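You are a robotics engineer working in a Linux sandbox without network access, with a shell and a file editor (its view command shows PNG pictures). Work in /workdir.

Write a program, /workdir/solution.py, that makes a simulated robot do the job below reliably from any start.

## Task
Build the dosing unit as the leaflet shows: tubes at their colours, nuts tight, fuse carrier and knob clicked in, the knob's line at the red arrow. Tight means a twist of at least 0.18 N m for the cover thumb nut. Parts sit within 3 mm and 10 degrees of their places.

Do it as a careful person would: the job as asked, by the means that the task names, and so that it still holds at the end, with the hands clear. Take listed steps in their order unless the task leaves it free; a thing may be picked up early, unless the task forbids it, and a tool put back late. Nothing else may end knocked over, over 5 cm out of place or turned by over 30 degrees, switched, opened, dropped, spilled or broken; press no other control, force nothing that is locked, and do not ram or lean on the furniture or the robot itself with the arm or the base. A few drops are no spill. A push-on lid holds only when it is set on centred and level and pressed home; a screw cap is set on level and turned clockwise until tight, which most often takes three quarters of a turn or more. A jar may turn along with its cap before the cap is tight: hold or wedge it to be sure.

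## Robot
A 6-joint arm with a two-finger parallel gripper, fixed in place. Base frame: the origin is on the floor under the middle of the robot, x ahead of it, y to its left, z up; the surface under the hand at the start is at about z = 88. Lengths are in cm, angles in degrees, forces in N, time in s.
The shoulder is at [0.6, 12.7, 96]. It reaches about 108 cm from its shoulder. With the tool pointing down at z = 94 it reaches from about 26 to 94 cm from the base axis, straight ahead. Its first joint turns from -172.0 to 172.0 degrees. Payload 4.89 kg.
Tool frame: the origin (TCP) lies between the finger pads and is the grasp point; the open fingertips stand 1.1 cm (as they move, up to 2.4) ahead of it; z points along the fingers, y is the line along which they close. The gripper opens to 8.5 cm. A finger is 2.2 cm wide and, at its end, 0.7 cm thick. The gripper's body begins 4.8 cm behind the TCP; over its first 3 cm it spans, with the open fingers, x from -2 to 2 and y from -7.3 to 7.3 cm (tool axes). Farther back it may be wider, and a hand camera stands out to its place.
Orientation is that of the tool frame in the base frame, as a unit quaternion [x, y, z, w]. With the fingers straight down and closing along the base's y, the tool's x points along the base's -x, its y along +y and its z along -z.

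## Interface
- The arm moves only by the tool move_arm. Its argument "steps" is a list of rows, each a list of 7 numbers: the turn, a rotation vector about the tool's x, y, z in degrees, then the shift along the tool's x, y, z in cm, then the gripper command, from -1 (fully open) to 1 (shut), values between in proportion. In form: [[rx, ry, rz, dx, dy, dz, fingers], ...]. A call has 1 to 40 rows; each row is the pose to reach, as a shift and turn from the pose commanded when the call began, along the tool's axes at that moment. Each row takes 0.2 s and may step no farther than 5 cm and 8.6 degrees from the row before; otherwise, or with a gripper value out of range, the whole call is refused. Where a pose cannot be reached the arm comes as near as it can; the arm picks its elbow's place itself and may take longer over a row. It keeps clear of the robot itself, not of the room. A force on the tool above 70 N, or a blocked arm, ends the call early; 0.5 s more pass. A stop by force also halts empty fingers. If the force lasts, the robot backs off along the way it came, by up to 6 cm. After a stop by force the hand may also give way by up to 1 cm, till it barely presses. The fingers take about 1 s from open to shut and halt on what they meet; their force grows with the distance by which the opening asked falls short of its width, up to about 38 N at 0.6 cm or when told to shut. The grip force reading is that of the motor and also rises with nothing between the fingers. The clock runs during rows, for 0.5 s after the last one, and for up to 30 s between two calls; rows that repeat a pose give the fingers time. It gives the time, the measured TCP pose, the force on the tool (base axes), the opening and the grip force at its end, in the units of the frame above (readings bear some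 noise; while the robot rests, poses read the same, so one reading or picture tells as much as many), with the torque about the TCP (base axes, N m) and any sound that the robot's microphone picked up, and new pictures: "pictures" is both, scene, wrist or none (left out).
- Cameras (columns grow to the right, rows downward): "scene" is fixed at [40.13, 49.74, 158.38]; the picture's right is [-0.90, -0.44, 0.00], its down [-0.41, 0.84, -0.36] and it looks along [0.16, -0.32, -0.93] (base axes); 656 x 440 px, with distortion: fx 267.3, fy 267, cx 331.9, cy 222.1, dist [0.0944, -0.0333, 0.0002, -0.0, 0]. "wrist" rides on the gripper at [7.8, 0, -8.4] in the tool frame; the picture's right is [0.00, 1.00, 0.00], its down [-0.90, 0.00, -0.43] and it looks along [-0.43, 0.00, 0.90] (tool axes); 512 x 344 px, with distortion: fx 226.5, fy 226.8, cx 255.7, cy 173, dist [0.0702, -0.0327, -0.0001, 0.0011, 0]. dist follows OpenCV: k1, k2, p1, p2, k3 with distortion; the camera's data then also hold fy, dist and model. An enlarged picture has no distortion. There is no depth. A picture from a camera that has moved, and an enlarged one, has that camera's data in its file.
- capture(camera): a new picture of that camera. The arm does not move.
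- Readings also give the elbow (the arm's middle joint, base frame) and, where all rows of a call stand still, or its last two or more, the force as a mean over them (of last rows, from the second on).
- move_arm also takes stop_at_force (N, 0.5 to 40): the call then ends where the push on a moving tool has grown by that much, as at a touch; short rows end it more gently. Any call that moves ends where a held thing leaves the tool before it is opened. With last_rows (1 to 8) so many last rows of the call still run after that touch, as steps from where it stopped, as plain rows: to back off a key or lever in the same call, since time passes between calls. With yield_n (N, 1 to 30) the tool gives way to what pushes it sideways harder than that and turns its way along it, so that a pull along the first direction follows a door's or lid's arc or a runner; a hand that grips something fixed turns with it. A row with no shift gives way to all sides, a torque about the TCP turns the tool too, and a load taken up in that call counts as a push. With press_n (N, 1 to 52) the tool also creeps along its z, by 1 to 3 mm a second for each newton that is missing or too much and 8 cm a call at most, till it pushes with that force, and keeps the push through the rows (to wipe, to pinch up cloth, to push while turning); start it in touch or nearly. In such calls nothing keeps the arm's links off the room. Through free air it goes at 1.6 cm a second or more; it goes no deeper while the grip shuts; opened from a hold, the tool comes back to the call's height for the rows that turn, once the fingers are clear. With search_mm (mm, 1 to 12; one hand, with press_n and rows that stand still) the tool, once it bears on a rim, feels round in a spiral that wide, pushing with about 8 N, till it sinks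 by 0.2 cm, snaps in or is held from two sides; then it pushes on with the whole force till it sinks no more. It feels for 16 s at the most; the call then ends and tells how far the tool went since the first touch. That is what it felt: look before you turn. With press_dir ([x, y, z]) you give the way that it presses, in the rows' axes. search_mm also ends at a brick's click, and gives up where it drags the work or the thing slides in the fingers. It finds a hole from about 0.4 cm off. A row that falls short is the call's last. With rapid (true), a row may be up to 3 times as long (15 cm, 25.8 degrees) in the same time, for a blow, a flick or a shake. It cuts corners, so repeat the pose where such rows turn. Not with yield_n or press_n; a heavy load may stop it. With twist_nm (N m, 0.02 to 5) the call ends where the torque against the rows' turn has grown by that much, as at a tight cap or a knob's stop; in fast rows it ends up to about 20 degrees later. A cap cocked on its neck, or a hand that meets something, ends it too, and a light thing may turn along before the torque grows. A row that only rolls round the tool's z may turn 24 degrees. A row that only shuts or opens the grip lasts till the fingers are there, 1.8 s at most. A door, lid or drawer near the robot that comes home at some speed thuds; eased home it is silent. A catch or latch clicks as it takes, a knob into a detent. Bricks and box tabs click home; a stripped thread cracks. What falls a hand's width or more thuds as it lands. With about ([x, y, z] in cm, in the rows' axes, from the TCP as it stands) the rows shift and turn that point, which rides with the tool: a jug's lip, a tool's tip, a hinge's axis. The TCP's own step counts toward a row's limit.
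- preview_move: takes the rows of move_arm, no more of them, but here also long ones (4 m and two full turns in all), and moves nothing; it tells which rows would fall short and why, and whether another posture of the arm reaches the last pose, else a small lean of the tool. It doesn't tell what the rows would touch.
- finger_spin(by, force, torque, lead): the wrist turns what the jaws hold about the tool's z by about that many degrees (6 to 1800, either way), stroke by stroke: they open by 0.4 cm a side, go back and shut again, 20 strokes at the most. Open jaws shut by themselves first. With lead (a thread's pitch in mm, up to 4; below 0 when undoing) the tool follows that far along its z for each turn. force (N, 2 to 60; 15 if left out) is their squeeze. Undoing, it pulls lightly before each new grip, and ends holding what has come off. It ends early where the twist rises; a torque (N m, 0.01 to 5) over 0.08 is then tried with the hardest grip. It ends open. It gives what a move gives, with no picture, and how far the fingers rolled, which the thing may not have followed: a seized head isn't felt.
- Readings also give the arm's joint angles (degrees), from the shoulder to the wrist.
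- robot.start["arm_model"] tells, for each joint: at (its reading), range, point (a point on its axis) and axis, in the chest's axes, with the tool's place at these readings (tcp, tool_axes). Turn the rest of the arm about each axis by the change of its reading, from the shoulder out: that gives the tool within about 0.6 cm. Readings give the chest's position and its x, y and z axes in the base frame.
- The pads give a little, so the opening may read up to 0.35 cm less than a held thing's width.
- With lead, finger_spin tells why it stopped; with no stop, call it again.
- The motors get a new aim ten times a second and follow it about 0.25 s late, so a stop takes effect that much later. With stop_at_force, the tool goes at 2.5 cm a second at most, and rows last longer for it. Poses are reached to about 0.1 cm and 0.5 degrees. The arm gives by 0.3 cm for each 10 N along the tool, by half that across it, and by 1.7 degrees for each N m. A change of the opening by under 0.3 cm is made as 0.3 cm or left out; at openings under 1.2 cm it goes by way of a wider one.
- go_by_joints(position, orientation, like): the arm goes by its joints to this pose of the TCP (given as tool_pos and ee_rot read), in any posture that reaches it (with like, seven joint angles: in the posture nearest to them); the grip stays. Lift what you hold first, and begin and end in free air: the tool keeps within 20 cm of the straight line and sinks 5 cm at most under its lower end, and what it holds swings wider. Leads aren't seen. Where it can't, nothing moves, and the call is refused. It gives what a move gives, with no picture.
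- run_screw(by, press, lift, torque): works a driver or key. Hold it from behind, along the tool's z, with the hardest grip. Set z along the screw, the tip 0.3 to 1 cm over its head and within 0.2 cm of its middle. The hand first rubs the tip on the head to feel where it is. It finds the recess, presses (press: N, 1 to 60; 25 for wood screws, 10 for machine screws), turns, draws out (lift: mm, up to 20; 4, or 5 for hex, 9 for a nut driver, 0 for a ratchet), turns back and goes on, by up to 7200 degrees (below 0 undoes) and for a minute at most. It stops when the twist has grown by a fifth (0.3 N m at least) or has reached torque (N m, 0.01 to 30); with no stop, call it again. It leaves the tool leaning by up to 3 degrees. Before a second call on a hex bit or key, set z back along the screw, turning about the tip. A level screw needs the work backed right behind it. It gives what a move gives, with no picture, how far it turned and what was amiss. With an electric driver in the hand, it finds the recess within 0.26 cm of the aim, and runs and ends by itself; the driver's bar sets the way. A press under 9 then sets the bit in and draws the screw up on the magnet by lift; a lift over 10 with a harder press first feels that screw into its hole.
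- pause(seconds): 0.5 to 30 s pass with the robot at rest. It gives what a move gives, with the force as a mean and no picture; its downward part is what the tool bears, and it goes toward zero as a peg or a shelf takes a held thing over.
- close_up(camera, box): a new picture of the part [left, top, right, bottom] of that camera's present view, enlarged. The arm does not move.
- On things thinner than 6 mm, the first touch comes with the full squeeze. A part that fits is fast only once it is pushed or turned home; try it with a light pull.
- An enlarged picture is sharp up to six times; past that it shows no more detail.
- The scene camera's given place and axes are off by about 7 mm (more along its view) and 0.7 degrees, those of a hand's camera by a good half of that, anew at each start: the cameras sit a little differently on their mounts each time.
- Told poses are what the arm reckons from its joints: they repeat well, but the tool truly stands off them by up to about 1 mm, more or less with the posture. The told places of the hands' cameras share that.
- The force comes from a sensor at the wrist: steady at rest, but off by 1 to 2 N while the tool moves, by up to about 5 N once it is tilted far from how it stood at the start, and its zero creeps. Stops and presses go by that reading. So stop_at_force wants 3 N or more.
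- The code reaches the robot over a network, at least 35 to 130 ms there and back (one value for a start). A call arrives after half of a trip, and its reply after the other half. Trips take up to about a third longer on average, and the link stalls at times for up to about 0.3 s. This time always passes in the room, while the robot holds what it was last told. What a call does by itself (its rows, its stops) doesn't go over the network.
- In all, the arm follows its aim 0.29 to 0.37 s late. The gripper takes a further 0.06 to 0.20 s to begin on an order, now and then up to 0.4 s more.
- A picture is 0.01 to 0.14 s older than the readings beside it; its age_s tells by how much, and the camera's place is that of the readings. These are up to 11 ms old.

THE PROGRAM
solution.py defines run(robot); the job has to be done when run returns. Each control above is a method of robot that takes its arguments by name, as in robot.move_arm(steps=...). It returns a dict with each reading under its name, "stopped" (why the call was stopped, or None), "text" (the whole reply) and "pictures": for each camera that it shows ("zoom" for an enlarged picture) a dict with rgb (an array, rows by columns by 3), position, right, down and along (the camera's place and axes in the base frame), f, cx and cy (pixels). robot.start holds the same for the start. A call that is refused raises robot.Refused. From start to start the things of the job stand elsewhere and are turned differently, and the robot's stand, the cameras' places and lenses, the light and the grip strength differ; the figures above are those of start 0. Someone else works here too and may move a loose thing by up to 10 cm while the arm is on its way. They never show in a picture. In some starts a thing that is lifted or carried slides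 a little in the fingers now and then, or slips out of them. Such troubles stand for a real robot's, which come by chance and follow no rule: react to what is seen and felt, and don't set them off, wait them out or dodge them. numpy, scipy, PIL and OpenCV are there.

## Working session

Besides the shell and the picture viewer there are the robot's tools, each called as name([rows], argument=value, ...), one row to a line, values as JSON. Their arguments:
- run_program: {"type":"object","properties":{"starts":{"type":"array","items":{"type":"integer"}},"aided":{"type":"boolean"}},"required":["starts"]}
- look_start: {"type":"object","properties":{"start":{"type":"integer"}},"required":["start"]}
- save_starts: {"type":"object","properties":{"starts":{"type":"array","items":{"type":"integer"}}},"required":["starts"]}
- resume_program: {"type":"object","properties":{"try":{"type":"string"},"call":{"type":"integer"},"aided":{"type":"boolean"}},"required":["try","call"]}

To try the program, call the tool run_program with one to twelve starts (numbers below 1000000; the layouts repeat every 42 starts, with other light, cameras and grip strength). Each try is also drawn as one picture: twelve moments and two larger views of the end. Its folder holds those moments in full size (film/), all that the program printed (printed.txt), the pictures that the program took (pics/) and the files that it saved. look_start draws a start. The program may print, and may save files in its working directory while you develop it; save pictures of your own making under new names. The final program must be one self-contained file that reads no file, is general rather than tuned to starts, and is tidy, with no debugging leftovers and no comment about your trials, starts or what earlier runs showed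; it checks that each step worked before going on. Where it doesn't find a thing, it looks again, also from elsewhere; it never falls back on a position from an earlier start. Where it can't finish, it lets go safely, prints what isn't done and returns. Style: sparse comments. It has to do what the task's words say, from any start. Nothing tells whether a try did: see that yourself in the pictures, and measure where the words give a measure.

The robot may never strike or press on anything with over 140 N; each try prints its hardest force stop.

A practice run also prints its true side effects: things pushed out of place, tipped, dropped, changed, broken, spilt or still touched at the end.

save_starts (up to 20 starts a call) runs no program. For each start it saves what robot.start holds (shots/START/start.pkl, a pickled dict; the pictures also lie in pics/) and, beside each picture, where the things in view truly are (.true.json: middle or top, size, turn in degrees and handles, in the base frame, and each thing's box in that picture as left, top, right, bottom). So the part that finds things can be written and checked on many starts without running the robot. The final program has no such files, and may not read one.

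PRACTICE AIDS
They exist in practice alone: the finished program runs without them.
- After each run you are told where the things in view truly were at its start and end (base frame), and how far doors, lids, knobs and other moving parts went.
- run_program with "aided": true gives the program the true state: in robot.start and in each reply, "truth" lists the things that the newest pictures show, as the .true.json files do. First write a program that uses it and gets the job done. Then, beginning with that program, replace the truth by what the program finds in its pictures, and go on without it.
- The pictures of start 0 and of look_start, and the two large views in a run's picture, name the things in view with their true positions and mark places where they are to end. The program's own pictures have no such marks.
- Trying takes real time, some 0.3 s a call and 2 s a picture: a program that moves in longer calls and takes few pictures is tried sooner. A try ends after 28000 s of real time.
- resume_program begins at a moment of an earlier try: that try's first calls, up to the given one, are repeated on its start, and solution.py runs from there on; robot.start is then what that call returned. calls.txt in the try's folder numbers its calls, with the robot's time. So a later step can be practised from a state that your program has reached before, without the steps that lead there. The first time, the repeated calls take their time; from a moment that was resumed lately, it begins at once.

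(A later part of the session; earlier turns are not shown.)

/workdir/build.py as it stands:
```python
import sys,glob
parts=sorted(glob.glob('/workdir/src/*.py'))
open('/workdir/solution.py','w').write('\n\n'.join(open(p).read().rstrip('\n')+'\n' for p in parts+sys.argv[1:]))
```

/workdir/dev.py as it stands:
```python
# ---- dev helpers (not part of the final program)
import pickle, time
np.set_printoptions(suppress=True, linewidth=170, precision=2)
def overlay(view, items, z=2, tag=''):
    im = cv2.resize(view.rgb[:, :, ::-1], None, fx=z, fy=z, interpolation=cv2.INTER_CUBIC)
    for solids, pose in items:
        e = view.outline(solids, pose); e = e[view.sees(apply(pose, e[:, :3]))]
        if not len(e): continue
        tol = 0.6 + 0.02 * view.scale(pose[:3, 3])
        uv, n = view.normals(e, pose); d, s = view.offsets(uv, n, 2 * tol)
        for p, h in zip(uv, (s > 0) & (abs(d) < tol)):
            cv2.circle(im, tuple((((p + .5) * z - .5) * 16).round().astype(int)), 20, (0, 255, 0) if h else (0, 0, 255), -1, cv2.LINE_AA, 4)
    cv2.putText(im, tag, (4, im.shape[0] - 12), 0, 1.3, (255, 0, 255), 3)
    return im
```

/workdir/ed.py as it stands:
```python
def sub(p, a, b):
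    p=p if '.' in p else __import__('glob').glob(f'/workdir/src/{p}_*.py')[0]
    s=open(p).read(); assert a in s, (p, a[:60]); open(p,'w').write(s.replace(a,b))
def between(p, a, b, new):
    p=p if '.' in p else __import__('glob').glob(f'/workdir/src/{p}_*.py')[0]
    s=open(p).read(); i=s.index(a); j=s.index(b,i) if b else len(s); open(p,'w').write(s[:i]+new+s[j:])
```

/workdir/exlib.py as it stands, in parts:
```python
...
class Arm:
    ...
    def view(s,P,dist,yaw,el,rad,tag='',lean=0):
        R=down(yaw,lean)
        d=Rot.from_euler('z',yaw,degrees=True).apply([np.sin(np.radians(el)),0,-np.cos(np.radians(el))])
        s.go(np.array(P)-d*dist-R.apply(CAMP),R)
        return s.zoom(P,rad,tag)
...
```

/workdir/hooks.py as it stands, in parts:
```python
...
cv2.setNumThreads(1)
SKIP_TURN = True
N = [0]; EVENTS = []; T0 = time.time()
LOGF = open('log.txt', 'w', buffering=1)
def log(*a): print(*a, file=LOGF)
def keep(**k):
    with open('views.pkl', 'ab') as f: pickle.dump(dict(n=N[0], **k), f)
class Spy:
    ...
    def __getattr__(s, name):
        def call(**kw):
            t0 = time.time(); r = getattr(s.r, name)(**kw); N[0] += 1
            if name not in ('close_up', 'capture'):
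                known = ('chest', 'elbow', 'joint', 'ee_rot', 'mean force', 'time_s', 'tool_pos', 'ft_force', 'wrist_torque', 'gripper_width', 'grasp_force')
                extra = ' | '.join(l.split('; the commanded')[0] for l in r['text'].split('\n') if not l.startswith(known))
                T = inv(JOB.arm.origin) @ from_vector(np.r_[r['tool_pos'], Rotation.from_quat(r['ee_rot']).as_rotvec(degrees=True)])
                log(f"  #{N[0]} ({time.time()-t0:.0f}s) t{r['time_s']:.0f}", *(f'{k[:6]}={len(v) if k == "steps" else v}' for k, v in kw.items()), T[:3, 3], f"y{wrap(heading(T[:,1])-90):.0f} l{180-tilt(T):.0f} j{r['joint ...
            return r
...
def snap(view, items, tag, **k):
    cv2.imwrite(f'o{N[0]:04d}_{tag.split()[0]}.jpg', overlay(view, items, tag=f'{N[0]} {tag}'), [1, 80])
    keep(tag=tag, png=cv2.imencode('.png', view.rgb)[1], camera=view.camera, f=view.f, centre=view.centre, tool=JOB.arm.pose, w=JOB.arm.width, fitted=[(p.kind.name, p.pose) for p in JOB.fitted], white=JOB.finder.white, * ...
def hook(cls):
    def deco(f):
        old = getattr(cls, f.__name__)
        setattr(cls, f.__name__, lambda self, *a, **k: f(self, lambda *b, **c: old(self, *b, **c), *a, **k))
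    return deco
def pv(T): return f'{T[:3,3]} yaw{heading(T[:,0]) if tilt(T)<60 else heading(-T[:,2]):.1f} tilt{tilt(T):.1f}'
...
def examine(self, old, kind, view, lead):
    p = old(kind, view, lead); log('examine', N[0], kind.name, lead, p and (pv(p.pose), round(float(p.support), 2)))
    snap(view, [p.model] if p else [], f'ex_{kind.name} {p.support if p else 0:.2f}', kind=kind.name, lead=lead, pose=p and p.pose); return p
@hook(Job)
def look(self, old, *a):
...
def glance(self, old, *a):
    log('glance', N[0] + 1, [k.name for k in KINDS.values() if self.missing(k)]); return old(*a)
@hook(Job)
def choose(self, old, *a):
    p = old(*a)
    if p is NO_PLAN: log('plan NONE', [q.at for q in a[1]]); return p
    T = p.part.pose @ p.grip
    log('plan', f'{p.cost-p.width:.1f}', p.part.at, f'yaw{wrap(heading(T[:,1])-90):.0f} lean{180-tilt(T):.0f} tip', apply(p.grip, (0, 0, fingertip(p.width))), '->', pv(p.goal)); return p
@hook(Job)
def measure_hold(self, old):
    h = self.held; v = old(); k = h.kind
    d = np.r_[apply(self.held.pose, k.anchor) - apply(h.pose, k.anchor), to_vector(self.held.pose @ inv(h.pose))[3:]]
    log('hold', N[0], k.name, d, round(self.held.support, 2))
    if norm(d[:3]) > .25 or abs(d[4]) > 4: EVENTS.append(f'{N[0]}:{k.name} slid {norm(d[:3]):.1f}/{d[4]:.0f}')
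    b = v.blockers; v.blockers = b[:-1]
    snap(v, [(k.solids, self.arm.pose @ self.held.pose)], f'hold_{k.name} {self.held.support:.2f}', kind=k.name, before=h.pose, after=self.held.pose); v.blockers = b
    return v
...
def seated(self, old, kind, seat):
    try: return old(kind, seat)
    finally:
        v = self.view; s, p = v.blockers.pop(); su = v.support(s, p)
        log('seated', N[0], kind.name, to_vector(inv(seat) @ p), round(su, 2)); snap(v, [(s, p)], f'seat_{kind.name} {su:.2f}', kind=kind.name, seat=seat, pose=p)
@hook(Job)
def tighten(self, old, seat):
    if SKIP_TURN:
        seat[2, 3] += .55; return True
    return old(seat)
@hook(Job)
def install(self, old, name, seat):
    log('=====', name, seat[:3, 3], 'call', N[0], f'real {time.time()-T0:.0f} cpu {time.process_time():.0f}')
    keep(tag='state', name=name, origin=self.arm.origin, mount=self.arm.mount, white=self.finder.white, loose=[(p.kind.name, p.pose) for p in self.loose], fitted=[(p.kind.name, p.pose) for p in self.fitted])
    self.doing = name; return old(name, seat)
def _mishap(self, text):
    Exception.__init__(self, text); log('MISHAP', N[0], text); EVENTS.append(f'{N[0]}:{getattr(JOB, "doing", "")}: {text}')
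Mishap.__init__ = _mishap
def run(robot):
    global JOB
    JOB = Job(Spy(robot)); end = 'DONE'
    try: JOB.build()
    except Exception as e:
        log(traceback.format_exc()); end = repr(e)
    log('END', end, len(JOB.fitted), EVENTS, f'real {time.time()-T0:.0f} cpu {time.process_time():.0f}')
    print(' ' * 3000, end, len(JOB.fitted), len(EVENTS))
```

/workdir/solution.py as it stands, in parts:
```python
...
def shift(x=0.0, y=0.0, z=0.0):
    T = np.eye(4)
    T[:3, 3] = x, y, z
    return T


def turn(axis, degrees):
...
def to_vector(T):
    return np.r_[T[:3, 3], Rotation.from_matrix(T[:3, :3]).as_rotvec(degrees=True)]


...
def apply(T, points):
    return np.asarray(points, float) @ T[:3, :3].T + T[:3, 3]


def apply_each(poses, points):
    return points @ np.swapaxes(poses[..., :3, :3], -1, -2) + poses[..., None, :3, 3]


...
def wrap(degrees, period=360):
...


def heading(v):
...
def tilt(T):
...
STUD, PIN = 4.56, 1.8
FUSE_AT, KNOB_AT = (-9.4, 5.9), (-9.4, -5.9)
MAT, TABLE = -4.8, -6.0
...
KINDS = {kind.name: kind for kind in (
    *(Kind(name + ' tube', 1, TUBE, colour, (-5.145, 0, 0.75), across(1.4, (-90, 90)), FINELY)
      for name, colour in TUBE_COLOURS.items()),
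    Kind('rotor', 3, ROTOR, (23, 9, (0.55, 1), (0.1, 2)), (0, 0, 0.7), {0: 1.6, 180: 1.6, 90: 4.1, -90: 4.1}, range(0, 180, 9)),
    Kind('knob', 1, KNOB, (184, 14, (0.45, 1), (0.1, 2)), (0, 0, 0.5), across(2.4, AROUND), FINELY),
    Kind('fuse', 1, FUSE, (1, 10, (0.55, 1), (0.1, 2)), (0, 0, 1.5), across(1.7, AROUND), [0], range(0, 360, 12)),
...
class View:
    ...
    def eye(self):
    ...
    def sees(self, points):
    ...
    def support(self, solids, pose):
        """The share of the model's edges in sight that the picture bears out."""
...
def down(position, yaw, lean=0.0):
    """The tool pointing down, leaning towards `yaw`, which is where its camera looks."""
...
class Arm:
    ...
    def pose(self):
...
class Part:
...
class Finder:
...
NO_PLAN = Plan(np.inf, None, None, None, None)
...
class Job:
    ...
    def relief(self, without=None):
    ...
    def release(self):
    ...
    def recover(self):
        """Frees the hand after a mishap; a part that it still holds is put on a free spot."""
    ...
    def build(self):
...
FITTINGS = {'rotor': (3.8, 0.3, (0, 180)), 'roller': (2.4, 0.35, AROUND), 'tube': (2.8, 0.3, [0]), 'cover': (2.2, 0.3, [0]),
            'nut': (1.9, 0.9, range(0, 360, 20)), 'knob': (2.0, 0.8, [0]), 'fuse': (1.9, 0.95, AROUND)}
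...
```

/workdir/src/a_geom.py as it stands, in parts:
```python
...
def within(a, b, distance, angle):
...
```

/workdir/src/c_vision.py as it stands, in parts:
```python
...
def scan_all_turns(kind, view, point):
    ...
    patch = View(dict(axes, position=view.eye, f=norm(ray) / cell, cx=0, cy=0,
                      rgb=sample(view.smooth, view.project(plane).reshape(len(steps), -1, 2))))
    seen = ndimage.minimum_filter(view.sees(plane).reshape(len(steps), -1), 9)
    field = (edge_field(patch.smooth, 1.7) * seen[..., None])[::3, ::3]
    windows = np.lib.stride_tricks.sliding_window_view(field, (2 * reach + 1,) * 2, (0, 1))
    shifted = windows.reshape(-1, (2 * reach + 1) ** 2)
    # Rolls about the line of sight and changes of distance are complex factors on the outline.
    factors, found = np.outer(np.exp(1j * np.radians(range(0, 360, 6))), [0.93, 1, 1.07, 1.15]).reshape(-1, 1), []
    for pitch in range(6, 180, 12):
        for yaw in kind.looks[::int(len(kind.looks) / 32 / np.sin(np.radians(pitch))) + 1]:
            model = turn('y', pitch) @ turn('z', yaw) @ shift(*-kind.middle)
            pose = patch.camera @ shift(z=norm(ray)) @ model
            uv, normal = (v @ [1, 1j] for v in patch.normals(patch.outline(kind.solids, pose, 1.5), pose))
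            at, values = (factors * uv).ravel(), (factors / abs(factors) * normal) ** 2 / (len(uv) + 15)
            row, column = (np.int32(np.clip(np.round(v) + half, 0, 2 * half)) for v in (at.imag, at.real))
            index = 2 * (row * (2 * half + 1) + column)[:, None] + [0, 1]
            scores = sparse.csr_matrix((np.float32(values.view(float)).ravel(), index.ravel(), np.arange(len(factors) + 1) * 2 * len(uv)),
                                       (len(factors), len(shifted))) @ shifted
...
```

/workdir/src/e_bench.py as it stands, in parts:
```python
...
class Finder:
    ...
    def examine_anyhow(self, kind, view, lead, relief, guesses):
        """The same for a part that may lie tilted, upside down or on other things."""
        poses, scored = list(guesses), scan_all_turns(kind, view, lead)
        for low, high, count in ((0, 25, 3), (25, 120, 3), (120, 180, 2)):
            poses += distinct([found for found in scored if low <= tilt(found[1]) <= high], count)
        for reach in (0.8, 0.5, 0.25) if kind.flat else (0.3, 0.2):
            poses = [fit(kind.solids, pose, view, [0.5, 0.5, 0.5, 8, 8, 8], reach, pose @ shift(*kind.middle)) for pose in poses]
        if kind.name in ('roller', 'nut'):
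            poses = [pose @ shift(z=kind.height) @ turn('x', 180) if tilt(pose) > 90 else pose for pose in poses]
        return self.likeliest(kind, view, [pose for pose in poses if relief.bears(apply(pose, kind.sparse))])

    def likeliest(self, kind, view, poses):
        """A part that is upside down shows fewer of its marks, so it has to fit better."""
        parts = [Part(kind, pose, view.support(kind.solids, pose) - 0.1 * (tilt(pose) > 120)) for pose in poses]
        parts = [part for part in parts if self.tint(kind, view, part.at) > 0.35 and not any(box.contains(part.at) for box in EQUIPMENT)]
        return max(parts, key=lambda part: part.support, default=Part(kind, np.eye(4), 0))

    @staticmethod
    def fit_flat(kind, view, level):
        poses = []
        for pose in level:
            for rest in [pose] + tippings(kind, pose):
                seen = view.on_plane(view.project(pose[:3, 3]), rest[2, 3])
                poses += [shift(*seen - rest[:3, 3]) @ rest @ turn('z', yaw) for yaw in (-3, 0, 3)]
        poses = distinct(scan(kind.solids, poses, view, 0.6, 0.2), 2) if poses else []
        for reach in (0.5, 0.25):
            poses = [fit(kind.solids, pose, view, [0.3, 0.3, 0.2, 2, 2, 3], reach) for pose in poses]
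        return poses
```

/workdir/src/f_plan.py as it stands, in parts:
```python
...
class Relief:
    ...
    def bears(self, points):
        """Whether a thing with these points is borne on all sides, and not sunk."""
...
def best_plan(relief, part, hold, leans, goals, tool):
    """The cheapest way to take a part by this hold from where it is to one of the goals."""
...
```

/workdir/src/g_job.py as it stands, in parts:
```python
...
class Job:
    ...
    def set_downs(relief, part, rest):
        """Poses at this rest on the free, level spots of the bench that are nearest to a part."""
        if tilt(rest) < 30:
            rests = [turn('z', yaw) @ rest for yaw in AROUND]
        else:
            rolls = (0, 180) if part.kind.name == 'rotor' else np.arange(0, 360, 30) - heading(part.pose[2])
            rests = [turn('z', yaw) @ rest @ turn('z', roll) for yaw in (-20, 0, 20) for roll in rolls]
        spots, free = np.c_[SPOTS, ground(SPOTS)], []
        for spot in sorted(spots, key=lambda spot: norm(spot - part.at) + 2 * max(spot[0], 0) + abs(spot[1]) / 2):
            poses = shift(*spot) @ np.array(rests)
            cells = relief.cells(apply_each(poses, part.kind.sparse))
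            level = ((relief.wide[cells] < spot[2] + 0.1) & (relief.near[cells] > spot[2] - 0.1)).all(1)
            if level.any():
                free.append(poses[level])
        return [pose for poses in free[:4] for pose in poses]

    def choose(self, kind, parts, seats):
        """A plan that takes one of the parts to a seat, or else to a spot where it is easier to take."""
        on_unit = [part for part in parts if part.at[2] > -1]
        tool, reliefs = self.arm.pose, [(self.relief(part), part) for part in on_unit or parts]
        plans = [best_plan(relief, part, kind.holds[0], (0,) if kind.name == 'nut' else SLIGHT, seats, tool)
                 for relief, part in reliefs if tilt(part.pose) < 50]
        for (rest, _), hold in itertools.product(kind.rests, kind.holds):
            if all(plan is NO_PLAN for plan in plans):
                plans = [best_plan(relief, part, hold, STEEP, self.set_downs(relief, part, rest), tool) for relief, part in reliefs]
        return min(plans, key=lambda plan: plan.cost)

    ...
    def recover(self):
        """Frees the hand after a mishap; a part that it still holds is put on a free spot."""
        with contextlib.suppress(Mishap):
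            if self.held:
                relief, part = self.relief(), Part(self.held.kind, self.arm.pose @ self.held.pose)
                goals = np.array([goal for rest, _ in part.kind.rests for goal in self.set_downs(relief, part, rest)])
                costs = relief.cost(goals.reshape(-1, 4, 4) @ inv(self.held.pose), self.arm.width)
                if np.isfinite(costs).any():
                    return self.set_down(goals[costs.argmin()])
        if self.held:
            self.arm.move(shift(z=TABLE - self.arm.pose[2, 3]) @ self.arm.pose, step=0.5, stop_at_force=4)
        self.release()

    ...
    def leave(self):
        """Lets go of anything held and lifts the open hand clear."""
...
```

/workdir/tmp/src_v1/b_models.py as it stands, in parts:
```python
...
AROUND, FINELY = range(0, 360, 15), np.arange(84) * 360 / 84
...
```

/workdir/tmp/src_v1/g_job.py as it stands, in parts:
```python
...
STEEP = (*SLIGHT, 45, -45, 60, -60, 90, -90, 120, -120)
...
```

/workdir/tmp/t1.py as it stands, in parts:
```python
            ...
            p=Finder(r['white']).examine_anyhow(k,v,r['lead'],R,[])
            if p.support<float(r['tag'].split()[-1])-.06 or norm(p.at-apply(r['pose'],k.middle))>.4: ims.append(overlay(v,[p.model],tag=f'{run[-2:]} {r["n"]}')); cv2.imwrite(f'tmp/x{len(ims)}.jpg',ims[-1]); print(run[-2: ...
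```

View /workdir/tmp/a.png

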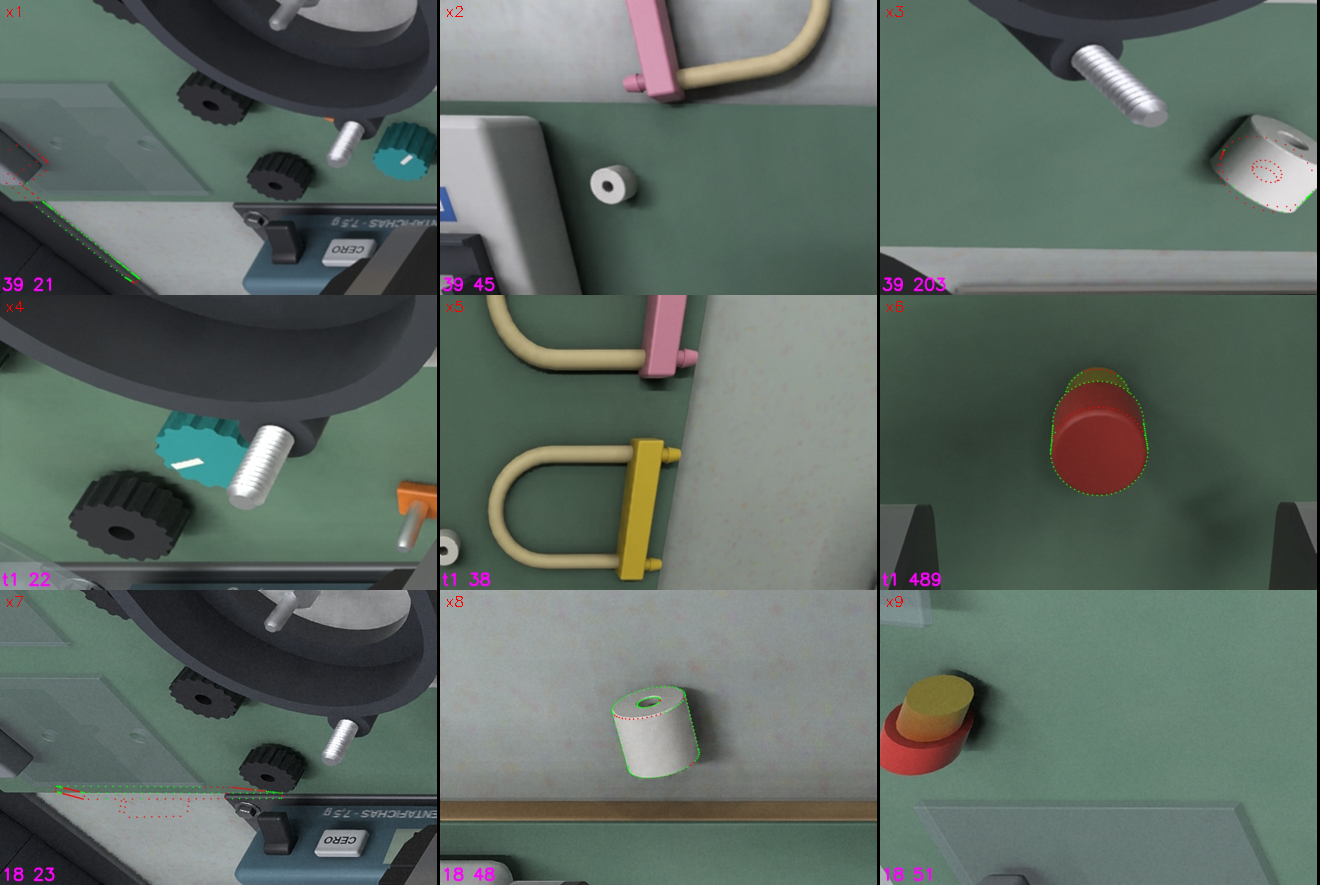

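```bash
cd /workdir && python3 - <<'E'
from ed import *
sub('c',"    for pitch in range(6, 180, 12):\n","    for pitch in (pitch for pitch in range(6, 180, 12) if abs(pitch - 90) > 20 or not kind.flat):\n")
sub('e',"""        return self.likeliest(kind, view, [pose for pose in poses if relief.bears(apply(pose, kind.sparse))])""",
"""        clouds = apply_each(np.array(poses), kind.sparse)
        return self.likeliest(kind, view, [pose for pose, points in zip(poses, clouds)
                                           if relief.bears(points) and view.sees(points).mean() > 0.6])""")
h='hooks.py'
sub(h,"SKIP_TURN = True\n","SKIP_TURN = True\nDROP_P = 0.3\nGO_ON = True\nRESUME = None\nRNG = np.random.default_rng(); PEND = [None]\n")
sub(h,"""            t0 = time.time(); r = getattr(s.r, name)(**kw); N[0] += 1
""","""            cut = None
            if name == 'move_arm' and PEND[0] is not None:
                st = kw['steps']; cut = int(PEND[0] * len(st)); PEND[0] = None
                kw['steps'] = st[:cut] + [[*x[:6], 1 - 2 * min(JOB.arm.width + 1.5, 8.5) / 8.5] for x in (st + st[-1:] * 2)[cut:cut + 3]]
            t0 = time.time(); r = getattr(s.r, name)(**kw); N[0] += 1
            if cut is not None: r['text'] += '\\nTEST left the tool'; r['stopped'] = 'test'
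""")
sub(h,"""    p = old(kind, view, lead); log('examine', N[0], kind.name, lead, p and (pv(p.pose), round(float(p.support), 2)))
    snap(view, [p.model] if p else [], f'ex_{kind.name} {p.support if p else 0:.2f}', kind=kind.name, lead=lead, pose=p and p.pose); return p
""","""    p = old(kind, view, lead); log('examine', N[0], kind.name, lead.round(1), pv(p.pose) if p.support else '', f'{p.support:.2f}')
    snap(view, [p.model] if p.support else [], f'ex_{kind.name} {p.support:.2f}', kind=kind.name, lead=lead, pose=p.pose, loose=[(q.kind.name, q.pose) for q in JOB.loose]); return p
@hook(Finder)
def examine_anyhow(self, old, kind, view, lead, *a):
    p = old(kind, view, lead, *a); log('anyhow', N[0], kind.name, pv(p.pose) if p.support else '', f'{p.support:.2f}')
    if p.support > .4: cv2.imwrite(f'o{N[0]:04d}_any.jpg', overlay(view, [p.model], tag=f'{N[0]} any {p.support:.2f} t{tilt(p.pose):.0f}'), [1, 80])
    return p
@hook(Finder)
def leads(self, old, kind, view, known, astray):
    r = old(kind, view, known, astray)
    if astray:
        im = view.rgb[:, :, ::-1].copy()
        for q in r: cv2.circle(im, (int(q[0]), int(q[1])), 9, (255, 0, 255), 1)
        cv2.imwrite(f'o{self.gl:04d}_gl.jpg', im)
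        keep(tag='gl', kind=kind.name, png=cv2.imencode('.png', view.rgb)[1], camera=view.camera, f=view.f, centre=view.centre, tool=JOB.arm.pose, w=JOB.arm.width, fitted=[], white=self.white)
    return r
@hook(Job)
def insert(self, old, *a):
    if self.may_drop: self.may_drop = False; PEND[0] = RNG.uniform(0.1, 0.95)
    return old(*a)
""")
sub(h,"    log('glance', N[0] + 1,","    self.finder.gl = N[0] + 1; log('glance', N[0] + 1,")
sub(h,"f'{p.cost-p.width:.1f}'","f'{p.cost:.1f} w{p.width}'")
sub(h,"k.anchor","k.middle")
sub(h,"""        v = self.view; s, p = v.blockers.pop(); su = v.support(s, p)
""","""        v = self.view; s, p = v.blockers.pop() if v.blockers[-1][0] is kind.solids else (kind.solids, seat); su = v.support(s, p)
""")
sub(h,"        seat[2, 3] += .55; return True\n","        return self.release()\n")
sub(h,"    try: return old(kind, seat)\n","    if SKIP_TURN and kind.name == 'nut': seat = shift(z=.55) @ seat\n    try: return old(kind, seat)\n")
between(h,"def install(self","def _mishap","""def install(self, old, name, seat):
    self.step += 1
    if self.step <= self.skip: return self.fitted[min(self.step, len(self.fitted)) - 1].pose
    log('=====', name, seat[:3, 3], 'call', N[0], f'real {time.time()-T0:.0f} cpu {time.process_time():.0f}')
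    keep(tag='state', name=name, step=self.step, study=self.study, origin=self.arm.origin, mount=self.arm.mount, white=self.finder.white, loose=[(p.kind.name, p.pose, p.support) for p in self.loose], fitted=[(p.kind.name, p.pose) for p in self.fitted])
    self.doing = name; self.may_drop = RNG.random() < DROP_P
    try: return old(name, seat)
    except Stuck as e:
        if not GO_ON: raise
        log('STUCK', N[0], e); EVENTS.append(f'{N[0]}:STUCK {e}'); self.recover(); self.fitted.append(Part(KINDS[name], shift(90, 90, -20))); return seat
@hook(Job)
def study_unit(self, old):
    self.step = self.skip = 0
    if not RESUME:
        self.study = old(); log('study', self.study, to_vector(self.arm.origin)); return self.study
    with open(f'/workdir/runs/{RESUME[0]}/views.pkl', 'rb') as f:
        while True:
            try: r = pickle.load(f)
            except EOFError: break
            if r['n'] > RESUME[1]: break
            if r['tag'] == 'state': s = r
    self.arm.origin, self.arm.mount, self.finder, self.skip = s['origin'], s['mount'], Finder(s['white']), s['step'] - 1
    self.loose, self.fitted = ([Part(KINDS[n], *p) for n, *p in s[k]] for k in ('loose', 'fitted'))
    self.study = s['study']; return self.study
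""")
sub(h,"    try: JOB.build()\n","    try: JOB.build(); JOB.leave()\n")
sub(h,"log(traceback.format_exc()); end","log(traceback.format_exc()[-900:]); end")
sub(h,"EVENTS.append(f'{N[0]}:{getattr(JOB, \"doing\", \"\")}: {text}')","EVENTS.append(f'{N[0]}:{getattr(JOB, \"doing\", \"\")}: {\"TESTDROP\" if \"TEST\" in JOB.arm.reply[\"text\"] else text}')")
E
python3 build.py dev.py hooks.py && python3 -m pyflakes solution.py 2>/dev/null | head; cat > tmp/t2.py <<'E'
exec(open('/workdir/load.py').read())
import types
J=Job.__new__(Job); J.loose=[]; J.fitted=[]; J.held=None; J.failed=[]; J.arm=types.SimpleNamespace(shoulder=np.array([-68,5,2.]),pose=down((0,0,12),0))
def desc(T): return f'y{wrap(heading(T[:,1])-90):.0f}t{180-tilt(T):.0f}'
seats={'rotor':shift(0,0,.06),'roller':shift(1.8,0,.41),'nut':shift(STUD,0,2.9),'knob':shift(*KNOB_AT,.2),'fuse':shift(*FUSE_AT),'cover':shift(0,0,2.6),'blue tube':shift(0,0,.8)}
for name,seat in seats.items():
    k=KINDS[name]; fi=FITTINGS[name.split()[-1]]
    for nm,R in (('up',np.eye(4)),('side',turn('x',90)@turn('z',0 if name=='rotor' else 37)),('flip',turn('x',180))):
        if k.flat and nm=='side': continue
        P=shift(11,3,0)@turn('z',50)@R@shift(*-k.middle); P[2,3]+=MAT+.03-apply(P,k.dense)[:,2].min()
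        if k.flat: P=shift(-33)@shift(z=-1.2)@P
        part=Part(k,P); out=[]
        for it in range(5):
            t=time.time(); p=J.choose(k,[part],[seat@turn('z',a) for a in fi.turns])
            if p is NO_PLAN: out.append(f'NONE {time.time()-t:.0f}s'); break
            out.append(f'w{p.width} c{p.cost:.0f} {desc(part.pose@p.grip)}>{desc(p.goal@p.grip)} T{tilt(p.goal):.0f} {time.time()-t:.0f}s')
            if within(p.goal,seat,1,360): break
            part=Part(k,p.goal)
        print(name,nm,' | '.join(out))
E
export OMP_NUM_THREADS=1 OPENBLAS_NUM_THREADS=1; python3 tmp/t2.py
```

```text
rotor up w1.6 c1 y50t0>y0t0 T0 0s
rotor side w4.1 c1 y-40t0>y-160t0 T90 2s | w4.1 c7 y20t30>y75t60 T0 0s | w1.6 c1 y-15t0>y0t0 T0 0s
rotor flip NONE 2s
roller up w1.78 c1 y-10t0>y0t0 T0 0s
roller side w1.78 c3 y-40t7>y-160t7 T90 1s | w1.78 c10 y20t45>y75t45 T0 1s | w1.78 c1 y0t0>y0t0 T0 0s
roller flip NONE 1s
nut up w2.5 c0 y-10t0>y-20t0 T0 0s
nut side w2.5 c3 y-40t7>y-160t7 T90 1s | w2.5 c9 y20t31>y75t60 T0 1s | w2.5 c0 y-5t0>y-20t0 T0 0s
nut flip NONE 1s
knob up w2.4 c0 y-10t0>y-60t0 T0 0s
knob side w2.4 c3 y-40t7>y-160t7 T90 2s | w2.4 c8 y20t31>y75t60 T0 1s | w2.4 c0 y0t0>y-15t0 T0 0s
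knob flip NONE 1s
fuse up w1.7 c0 y-10t0>y-15t0 T0 0s
fuse side w1.7 c3 y-40t7>y-160t7 T90 1s | w1.7 c8 y20t31>y-90t60 T0 0s | w1.7 c0 y0t0>y30t0 T0 0s
fuse flip NONE 1s
cover up w1.2 c0 y-40t0>y-90t0 T0 0s
cover flip NONE 1s
blue tube up w1.4 c0 y-40t0>y-90t0 T0 0s
blue tube flip NONE 1s
```

```bash
cd /workdir && python3 - <<'E'
from ed import *
between('g','    @staticmethod\n    def set_downs','        spots, free =','''    @staticmethod
    def resting_ways(part):
        """Sets of turns at which a part can be put down: upright, lying with its top to the robot, or lying at all."""
        ways = [[turn('z', yaw) @ part.kind.rests[0][0] for yaw in AROUND]]
        rolls = (0, 180) if part.kind.name == 'rotor' else np.arange(0, 360, 30) + 90 - heading(part.pose[2])
        for (rest, _), yaws in itertools.product(part.kind.rests[1:], ((-20, 0, 20), (-90, 180, 90))):
            ways.append([turn('z', yaw) @ rest @ turn('z', roll) for yaw in yaws for roll in rolls])
        return ways

    @staticmethod
    def set_downs(relief, part, rests):
        """Poses at these turns on the free, level spots of the bench that are nearest to a part."""
''')
sub('g',"""        for (rest, _), hold in itertools.product(kind.rests, kind.holds):
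            if all(plan is NO_PLAN for plan in plans):
                plans = [best_plan(relief, part, hold, STEEP, self.set_downs(relief, part, rest), tool) for relief, part in reliefs]
""","""        for relief, part in reliefs:
            for rests, hold in itertools.product(self.resting_ways(part), kind.holds):
                if all(plan is NO_PLAN for plan in plans):
                    plans = [best_plan(relief, part, hold, STEEP, self.set_downs(relief, part, rests), tool)]
""")
sub('g',"for rest, _ in part.kind.rests for goal in self.set_downs(relief, part, rest)]","for rests in self.resting_ways(part) for goal in self.set_downs(relief, part, rests)]")
sub('e',"        clouds = apply_each(","""        if len(kind.looks) == 1:
            poses = [pose @ turn('z', heading(pose[2]) - 90) for pose in poses]
        clouds = apply_each(""")
E
export OMP_NUM_THREADS=1 OPENBLAS_NUM_THREADS=1; python3 tmp/t2.py | grep -v ' up '; python3 build.py dev.py hooks.py
```

```text
rotor side w4.1 c1 y-40t0>y-160t0 T90 2s | w4.1 c7 y20t30>y75t60 T0 0s | w1.6 c1 y-15t0>y0t0 T0 0s
rotor flip NONE 3s
roller side w1.78 c3 y-40t7>y-160t7 T90 1s | w1.78 c10 y20t45>y75t45 T0 1s | w1.78 c1 y0t0>y0t0 T0 0s
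roller flip NONE 2s
nut side w2.5 c3 y-40t7>y-160t7 T90 2s | w2.5 c9 y20t31>y75t60 T0 1s | w2.5 c0 y-5t0>y-20t0 T0 0s
nut flip w2.5 c10 y110t30>y-90t60 T90 2s | w2.5 c6 y-90t30>y-135t60 T0 1s | w2.5 c0 y5t0>y40t0 T0 0s
knob side w2.4 c3 y-40t7>y-160t7 T90 2s | w2.4 c8 y20t31>y75t60 T0 1s | w2.4 c0 y0t0>y-15t0 T0 0s
knob flip w2.4 c10 y-100t30>y-90t60 T90 2s | w2.4 c6 y-90t30>y-165t60 T0 1s | w2.4 c0 y0t0>y135t0 T0 0s
fuse side w1.7 c3 y-40t7>y-160t7 T90 1s | w1.7 c8 y20t31>y-90t60 T0 1s | w1.7 c0 y0t0>y30t0 T0 0s
fuse flip NONE 2s
cover flip NONE 1s
blue tube flip NONE 1s
```

run_program(starts=[2,3,4,5], aided=true)

```text
start 2: the program ran to its end; ended at 2382 s after 1463 calls; force stops 0; side effects: none; picture: runs/016_start2/film.png
truly, at the start (base frame, cm): pump rotor middle [59.4, 61.1, 90.2], turned 78.0 degrees; pump roller middle [31.6, 52.5, 90.0], turned -45.0 degrees; pump roller middle [36.9, 57.4, 90.0], turned 22.0 degrees; detergent tube cartridge middle [40.2, 77.1, 90.0], turned -135.0 degrees; pump cover middle [72.7, 9.9, 90.0], turned 136.0 degrees; pump rotor middle [62.5, 53.7, 90.2], turned -28.0 degrees; pump roller middle [49.3, 69.4, 90.0], turned -37.0 degrees; pump roller middle [39.5, 60.5, 90.0], turned 31.0 degrees; softener tube cartridge middle [18.5, 52.2, 88.8], turned 163.0 degrees; pump cover middle [82.0, 19.5, 90.0], turned -150.0 degrees; pump rotor middle [72.8, 49.8, 90.2], turned 138.0 degrees; pump roller middle [54.5, 55.6, 90.0], turned 145.0 degrees; pump roller middle [49.7, 60.2, 90.0], turned -134.0 degrees; bleach tube cartridge middle [32.5, 69.4, 90.0], turned -135.0 degrees; pump cover middle [90.0, 30.8, 90.0], turned 135.0 degrees; cover thumb nut middle [71.2, 25.7, 89.9], turned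 141.0 degrees
truly, at the end (base frame, cm): pump rotor middle [62.4, 34.4, 95.1], turned -45.0 degrees; pump roller middle [63.7, 35.7, 95.3], turned -49.0 degrees; pump roller middle [44.5, 49.9, 95.3], turned 123.0 degrees; detergent tube cartridge middle [44.6, 50.0, 95.6], turned -45.0 degrees; pump cover middle [54.6, 43.3, 97.4], turned -45.0 degrees; pump rotor middle [54.1, 42.8, 95.1], turned -45.0 degrees; pump roller middle [52.9, 41.5, 95.3], turned -42.0 degrees; pump roller middle [45.0, 52.6, 94.8], turned 113.0 degrees; softener tube cartridge middle [51.3, 19.4, 88.6], turned 92.0 degrees; pump cover middle [46.2, 51.6, 97.4], turned -45.0 degrees; pump rotor middle [45.8, 51.1, 95.1], turned 134.0 degrees; pump roller middle [47.1, 52.3, 95.3], turned 144.0 degrees; pump roller middle [55.4, 44.0, 95.3], turned -135.0 degrees; bleach tube cartridge middle [61.3, 33.3, 95.6], turned -45.0 degrees; pump cover middle [63.0, 34.9, 97.4], turned -44.0 degrees; cover thumb nut middle [49.0, 54.3, 98.2], turned -62.0 degrees
                                                                                                                                                                                                                                                                                                                                                                                                                                                                                                                                                                                                                                                                                                                                                                                                                                                                                                                                                                                                                                                                                                                                                                                                                                                                                                                                                                                             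                                                                                                                                                                                                                                                                                                                                                                                                                                                                                                                                                                                                                                                                                                                                                                                                                                                                                                                                                                                                                                                                                                                                                                                            DONE 20 80

start 3: the program ran to its end; ended at 2348 s after 1549 calls; force stops 0; side effects: none; picture: runs/016_start3/film.png
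truly, at the start (base frame, cm): pump rotor middle [55.5, 62.6, 90.2], turned 25.0 degrees; pump roller middle [31.6, 52.5, 90.0], turned -45.0 degrees; pump roller middle [35.1, 56.1, 90.0], turned -45.0 degrees; detergent tube cartridge middle [40.2, 77.1, 90.0], turned -135.0 degrees; pump cover middle [59.8, 12.2, 89.5], turned 67.0 degrees; pump rotor middle [57.9, 56.2, 90.2], turned -137.0 degrees; pump roller middle [60.3, 51.1, 90.0], turned -24.0 degrees; pump roller middle [52.1, 67.4, 90.0], turned 82.0 degrees; softener tube cartridge middle [24.7, 61.6, 90.0], turned -135.0 degrees; pump cover middle [81.5, 17.2, 90.0], turned -180.0 degrees; pump rotor middle [65.7, 48.6, 90.2], turned 35.0 degrees; pump roller middle [43.5, 68.9, 90.0], turned 18.0 degrees; pump roller middle [51.7, 60.0, 90.0], turned -100.0 degrees; bleach tube cartridge middle [32.5, 69.4, 90.0], turned -135.0 degrees; pump cover middle [87.0, 29.3, 90.0], turned 45.0 degrees; cover thumb nut middle [70.7, 28.1, 89.9], turned 89.0 degrees
truly, at the end (base frame, cm): pump rotor middle [62.4, 34.4, 95.1], turned -45.0 degrees; pump roller middle [29.0, 57.3, 90.0], turned -71.0 degrees; pump roller middle [55.4, 44.0, 95.3], turned -63.0 degrees; detergent tube cartridge middle [44.6, 50.1, 95.6], turned -45.0 degrees; pump cover middle [63.0, 34.9, 97.4], turned -45.0 degrees; pump rotor middle [54.1, 42.7, 95.1], turned 134.0 degrees; pump roller middle [63.7, 35.7, 95.3], turned 157.0 degrees; pump roller middle [47.0, 52.4, 95.3], turned 74.0 degrees; softener tube cartridge middle [53.0, 41.7, 95.6], turned -45.0 degrees; pump cover middle [54.5, 43.3, 97.4], turned -45.0 degrees; pump rotor middle [45.8, 51.2, 95.1], turned -45.0 degrees; pump roller middle [44.5, 49.9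, 95.3], turned -23.0 degrees; pump roller middle [52.8, 44.1, 94.8], turned -86.0 degrees; bleach tube cartridge middle [61.3, 33.3, 95.6], turned -45.0 degrees; pump cover middle [46.3, 51.6, 97.4], turned -45.0 degrees; cover thumb nut middle [49.0, 54.3, 98.2], turned 118.0 degrees
                                                                                                                                                                                                                                                                                                                                                                                                                                                                                                                                                                                                                                                                                                                                                                                                                                                                                                                                                                                                                                                                                                                                                                                                                                                                                                                                                                                                                                                                                                                                                                                                                                                                                                                                                                                                                                                                                                                                                                                                                                                                                                                                                                                                 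                                                                                                                                                                                                                                                                                                                                                                                        DONE 20 60

start 4: the program ran to its end; ended at 830 s after 437 calls; force stops 0; side effects: none; picture: runs/016_start4/film.png
truly, at the start (base frame, cm): pump rotor middle [83.4, 19.0, 90.2], turned -48.0 degrees; pump roller middle [53.8, 21.1, 88.8], turned 44.0 degrees; pump roller middle [77.8, 14.1, 90.0], turned -113.0 degrees; detergent tube cartridge middle [83.0, 36.1, 90.0], turned -180.0 degrees; pump cover middle [54.1, -37.3, 89.6], turned 179.0 degrees; pump rotor middle [82.2, 2.7, 90.2], turned -108.0 degrees; pump roller middle [83.7, 24.2, 90.0], turned -109.0 degrees; pump roller middle [69.3, 23.9, 90.0], turned -77.0 degrees; softener tube cartridge middle [49.6, 35.6, 88.8], turned 109.0 degrees; pump cover middle [72.0, -30.8, 90.0], turned 0.0 degrees; pump rotor middle [82.4, -12.7, 90.2], turned 38.0 degrees; pump roller middle [64.8, 22.3, 90.0], turned 157.0 degrees; pump roller middle [76.9, 6.3, 90.0], turned 116.0 degrees; bleach tube cartridge middle [72.0, 36.1, 90.0], turned -180.0 degrees; pump cover middle [88.6, -32.3, 89.8], turned -176.0 degrees; cover thumb nut middle [73.7, -21.6, 89.9], turned 39.0 degrees
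truly, at the end (base frame, cm): pump rotor middle [68.5, 2.0, 95.1], turned -91.0 degrees; pump roller middle [66.7, 13.8, 95.3], turned 43.0 degrees; pump roller middle [66.7, -9.8, 95.3], turned -112.0 degrees; detergent tube cartridge middle [67.0, 13.8, 95.6], turned -90.0 degrees; pump cover middle [69.2, 2.0, 97.4], turned -90.0 degrees; pump rotor middle [68.5, 13.8, 95.1], turned -90.0 degrees; pump roller middle [70.2, 13.8, 95.3], turned -112.0 degrees; pump roller middle [70.3, 2.0, 95.3], turned -115.0 degrees; softener tube cartridge middle [67.0, 2.0, 95.6], turned -90.0 degrees; pump cover middle [69.2, 13.9, 97.4], turned -90.0 degrees; pump rotor middle [68.5, -9.8, 95.1], turned 90.0 degrees; pump roller middle [66.7, 2.0, 95.3], turned -113.0 degrees; pump roller middle [70.3, -9.8, 95.3], turned -79.0 degrees; bleach tube cartridge middle [66.9, -9.8, 95.6], turned -90.0 degrees; pump cover middle [69.2, -9.8, 97.4], turned -90.0 degrees; cover thumb nut middle [73.1, 2.0, 98.2], turned 52.0 degrees
                                                                                                                                                                                                                                                                                                                                                                                                                                                                                                                                                                                                                                                                                                                                                                                                                                                                                                                                                                                                                                                                                                                                                                                                                                                                                                                                                                                                                 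                                                                                                                                                                                                                                                                                                                                                                                                                                                                                                                                                                                                                                                                                                                                                                                                                                                                                                                                                                                                                                                                                                                                                                         DONE 20 4

start 5: the program ran to its end; ended at 1694 s after 1092 calls; force stops 0; side effects: none; picture: runs/016_start5/film.png
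truly, at the start (base frame, cm): pump rotor middle [56.7, 52.9, 90.2], turned 66.0 degrees; pump roller middle [31.6, 52.5, 90.0], turned -45.0 degrees; pump roller middle [42.3, 61.5, 90.0], turned -56.0 degrees; detergent tube cartridge middle [40.2, 77.1, 90.0], turned -135.0 degrees; pump cover middle [63.7, 11.3, 89.6], turned 145.0 degrees; pump rotor middle [61.2, 58.1, 90.2], turned 24.0 degrees; pump roller middle [36.4, 56.1, 90.0], turned 178.0 degrees; pump roller middle [51.5, 60.9, 90.0], turned 116.0 degrees; softener tube cartridge middle [24.7, 61.6, 90.0], turned -135.0 degrees; pump cover middle [81.8, 18.9, 90.0], turned -47.0 degrees; pump rotor middle [64.4, 50.3, 90.2], turned -52.0 degrees; pump roller middle [55.9, 64.2, 90.0], turned 80.0 degrees; pump roller middle [54.7, 58.9, 90.0], turned 127.0 degrees; bleach tube cartridge middle [32.5, 69.4, 90.0], turned -135.0 degrees; pump cover middle [92.4, 32.3, 89.9], turned -7.0 degrees; cover thumb nut middle [73.0, 29.5, 89.9], turned -45.0 degrees
truly, at the end (base frame, cm): pump rotor middle [62.4, 34.5, 95.1], turned -44.0 degrees; pump roller middle [44.5, 49.8, 95.3], turned -59.0 degrees; pump roller middle [52.9, 41.5, 95.3], turned -89.0 degrees; detergent tube cartridge middle [44.6, 50.0, 95.6], turned -45.0 degrees; pump cover middle [54.6, 43.3, 97.4], turned -44.0 degrees; pump rotor middle [45.8, 51.1, 95.1], turned -45.0 degrees; pump roller middle [44.5, 52.3, 94.8], turned -133.0 degrees; pump roller middle [61.2, 33.2, 95.3], turned 129.0 degrees; softener tube cartridge middle [52.9, 41.7, 95.6], turned -45.0 degrees; pump cover middle [46.3, 51.6, 97.4], turned -45.0 degrees; pump rotor middle [54.1, 42.8, 95.1], turned -45.0 degrees; pump roller middle [47.0, 52.4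, 95.3], turned 78.0 degrees; pump roller middle [55.3, 44.0, 95.3], turned 171.0 degrees; bleach tube cartridge middle [61.4, 33.3, 95.6], turned -45.0 degrees; pump cover middle [62.9, 34.9, 97.4], turned -45.0 degrees; cover thumb nut middle [49.0, 54.3, 98.2], turned -23.0 degrees
                                                                                                                                                                                                                                                                                                                                                                                                                                                                                                                                                                                                                                                                                                                                                                                                                                                                                                                                                                                                                                                                                                                                                                                                                                                                                                                                                                                                                                                                                                                                                                                                                                                                                                                                                                                                                                                                                                                                                                                                                                                                                                                                                                                                  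                                                                                                                                                                                                                                                                                                                                                                                       DONE 20 23
```

```bash
cd /workdir; grep -E 'END|^study' runs/016*/log.txt | cut -c1-1100
```

```text
runs/016_start2/log.txt:study (('blue', 'pink', 'yellow'), np.float64(-1.877985534098766e-15)) [54.08 42.74 94.09  0.   -0.   44.92]
runs/016_start2/log.txt:END DONE 20 ['80:rotor: TESTDROP', '135:roller: TESTDROP', '190:roller: TESTDROP', '205:roller: it is no longer there', '212:roller: there is no room to take it', '220:roller: there is no room to take it', '228:roller: there is no room to take it', '256:roller: it is no longer there', '272:roller: it is no longer there', '292:roller: it is no longer there', '315:roller: it is no longer there', '368:roller: the fingers did not close on it', '371:roller: the arm was stopped on its way', '400:roller: it is no longer there', '433:roller: there is no room to take it', '472:roller: there is no room to take it', '488:roller: it is no longer there', '524:roller: there is no room to take it', '560:roller: there is no room to take it', '595:roller: the arm was stopped on its way', '623:roller: there is no room to take it', '662:roller: it is no longer there', '698:roller: it is no longer there', '732:roller: there is no room to take it', '767:roller: there is no room to take it', '804:roller: there is no room to take it', '844:STUCK the roller did not go on', '867:pink 
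runs/016_start3/log.txt:study (('blue', 'pink', 'yellow'), np.float64(-1.877985534098766e-15)) [54.08 42.76 94.06  0.   -0.   44.95]
runs/016_start3/log.txt:END DONE 20 ['69:rotor: TESTDROP', '90:rotor: it is no longer there', '128:rotor: TESTDROP', '154:roller: TESTDROP', '167:roller slid 0.5/4', '187:roller: TESTDROP', '228:roller: TESTDROP', '233:roller: there is no room to take it', '256:roller: there is no room to take it', '283:roller: it is no longer there', '288:roller: there is no room to take it', '319:roller: it is no longer there', '326:roller: it is no longer there', '349:roller: there is no room to take it', '387:roller: it is no longer there', '392:roller: there is no room to take it', '415:roller: there is no room to take it', '436:roller: there is no room to take it', '460:roller: there is no room to take it', '493:roller: there is no room to take it', '526:STUCK the roller did not go on', '532:roller: it is no longer there', '534:roller: there is no room to take it', '545:roller: it is no longer there', '550:roller: there is no room to take it', '577:roller: the fingers met something', '582:roller: it is no longer there', '616:roller: there is no room to take it', '648:roller: there is no room to
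runs/016_start4/log.txt:study (('blue', 'pink', 'yellow'), np.float64(-1.877985534098766e-15)) [68.48  1.99 94.02 -0.   -0.   -0.02]
runs/016_start4/log.txt:END DONE 20 ['145:roller: TESTDROP', '186:roller: TESTDROP', '273:cover: TESTDROP', '411:fuse: it is no longer there'] real 1367 cpu 188
runs/016_start5/log.txt:study (('blue', 'pink', 'yellow'), np.float64(-0.9302325581395359)) [54.12 42.74 94.06 -0.   -0.   44.98]
runs/016_start5/log.txt:END DONE 20 ['102:rotor: TESTDROP', '109:rotor: it is no longer there', '177:roller: TESTDROP', '191:roller: it is no longer there', '232:roller: it is no longer there', '306:roller: it is no longer there', '347:roller: there is no room to take it', '478:roller: it is no longer there', '505:roller: it is no longer there', '513:roller: it is no longer there', '545:roller: it is no longer there', '558:roller: it is no longer there', '588:roller: it is no longer there', '603:roller: it is no longer there', '638:roller: it is no longer there', '659:roller: it is no longer there', '678:roller: the arm was stopped on its way', '686:roller: it is no longer there', '714:roller: there is no room to take it', '739:roller: it is no longer there', '764:STUCK the roller did not go on', '773:blue tube: TESTDROP', '1052:fuse: TESTDROP'] real 2753 cpu 647
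```

```bash
cd /workdir && grep END runs/016_start2/log.txt | tr ',' '\n' | grep -v 'roller' | head -12 | tr '\n' ' '; echo; for r in 2 3 5; do echo == $r; grep -E '^(anyhow|examine).* roller' runs/016_start$r/log.txt | awk '$NF>0.72' | sed 's/\[ */[/g; s/  */ /g' | awk '$2>100' | grep -v 'tilt0.0' | cut -c1-90 | head -14; done
```

```text
END DONE 20 ['80:rotor: TESTDROP'  '867:pink tube: TESTDROP'  '914:pink tube slid 0.9/3'  '934:pink tube: it did not go on'  '948:pink tube slid 0.3/-1'  '965:pink tube slid 0.2/-12'  '967:pink tube slid 0.1/-5'  '969:pink tube slid 0.1/-5'  '972:pink tube: it did not go on'  '978:pink tube: there is no room to take it'  '983:pink tube: there is no room to take it'  '988:pink tube: there is no room to take it' 
== 2
anyhow 141 roller [-1.9 17.53 0.02] yaw137.0 tilt0.1 0.86
anyhow 143 roller [-1.84 17.51 0.06] yaw-164.3 tilt0.4 0.89
anyhow 199 roller [-6.12 -3.03 1.18] yaw-179.9 tilt85.7 0.77
anyhow 212 roller [0.97 13.03 0.81] yaw-39.2 tilt61.9 0.83
anyhow 218 roller [0.97 13.07 0.81] yaw-39.2 tilt61.9 0.87
anyhow 226 roller [0.83 12.86 1.02] yaw-66.5 tilt86.8 0.80
anyhow 254 roller [-6.28 -3.76 1.93] yaw179.9 tilt87.0 0.74
anyhow 268 roller [18.45 -0.18 -3.71] yaw89.7 tilt38.3 0.75
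anyhow 286 roller [20.02 1.7 -0.26] yaw89.7 tilt32.4 0.80
anyhow 313 roller [22.08 11.66 1.48] yaw-91.6 tilt40.7 0.74
anyhow 395 roller [22.13 11.62 1.47] yaw-92.8 tilt40.9 0.77
anyhow 433 roller [22.12 6.3 0.73] yaw73.8 tilt81.1 0.73
anyhow 472 roller [0.99 13.11 0.78] yaw-39.8 tilt62.3 0.95
anyhow 486 roller [20.94 11.66 2.2 ] yaw74.4 tilt3.2 0.75
== 3
anyhow 159 roller [-7.38 28.09 -4.38] yaw6.1 tilt21.7 0.86
anyhow 193 roller [-7.69 10.28 0.02] yaw-129.3 tilt6.2 0.79
anyhow 195 roller [-7.83 10.39 0.05] yaw-33.2 tilt0.1 0.90
anyhow 233 roller [0.09 1.89 -0.08] yaw-119.0 tilt0.8 0.91
anyhow 239 roller [0.05 1.88 -0.03] yaw-146.0 tilt0.4 0.86
anyhow 256 roller [-7.41 15.41 -0.29] yaw179.9 tilt49.2 0.76
anyhow 262 roller [0.14 1.89 -0.14] yaw-129.5 tilt1.6 0.93
anyhow 280 roller [-7.45 15.42 -0.3 ] yaw179.9 tilt49.2 0.76
anyhow 281 roller [-7.14 -15.29 -0.19] yaw0.0 tilt49.6 0.76
anyhow 288 roller [0.06 1.91 -0. ] yaw-20.5 tilt0.5 0.89
anyhow 308 roller [-4.54 4.85 0.14] yaw179.8 tilt39.9 0.81
anyhow 313 roller [0.03 1.91 0.02] yaw28.5 tilt0.3 0.88
anyhow 315 roller [-6.3 -3.78 1.91] yaw179.3 tilt87.4 0.80
anyhow 349 roller [19.65 -15.7 -2.75] yaw90.0 tilt37.9 0.81
== 5
anyhow 189 roller [-6.31 8.16 1.8 ] yaw-180.0 tilt88.7 0.76
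anyhow 230 roller [-6.18 -8.19 1.36] yaw-179.5 tilt80.9 0.73
anyhow 476 roller [22.63 13.15 1.55] yaw-84.3 tilt43.1 0.76
anyhow 503 roller [22.4 8.92 1.8 ] yaw-101.1 tilt42.5 0.77
anyhow 511 roller [21.75 8.61 1.98] yaw-55.7 tilt1.2 0.76
anyhow 543 roller [22.43 8.92 1.78] yaw-101.1 tilt42.5 0.80
anyhow 556 roller [23.35 8.55 1.12] yaw-91.2 tilt34.3 0.73
anyhow 586 roller [22.39 8.93 1.84] yaw-101.1 tilt42.6 0.80
anyhow 601 roller [21.67 25.79 4.9 ] yaw-57.8 tilt60.2 0.75
anyhow 636 roller [22.41 8.94 1.83] yaw-101.2 tilt42.4 0.79
anyhow 657 roller [18.52 12.99 4.85] yaw90.4 tilt53.7 0.82
anyhow 677 roller [22.28 13.06 1.98] yaw-84.9 tilt42.0 0.76
anyhow 737 roller [22.61 13.11 1.54] yaw-86.2 tilt42.2 0.75
anyhow 764 roller [22.39 8.93 1.8 ] yaw-100.9 tilt42.7 0.77
```

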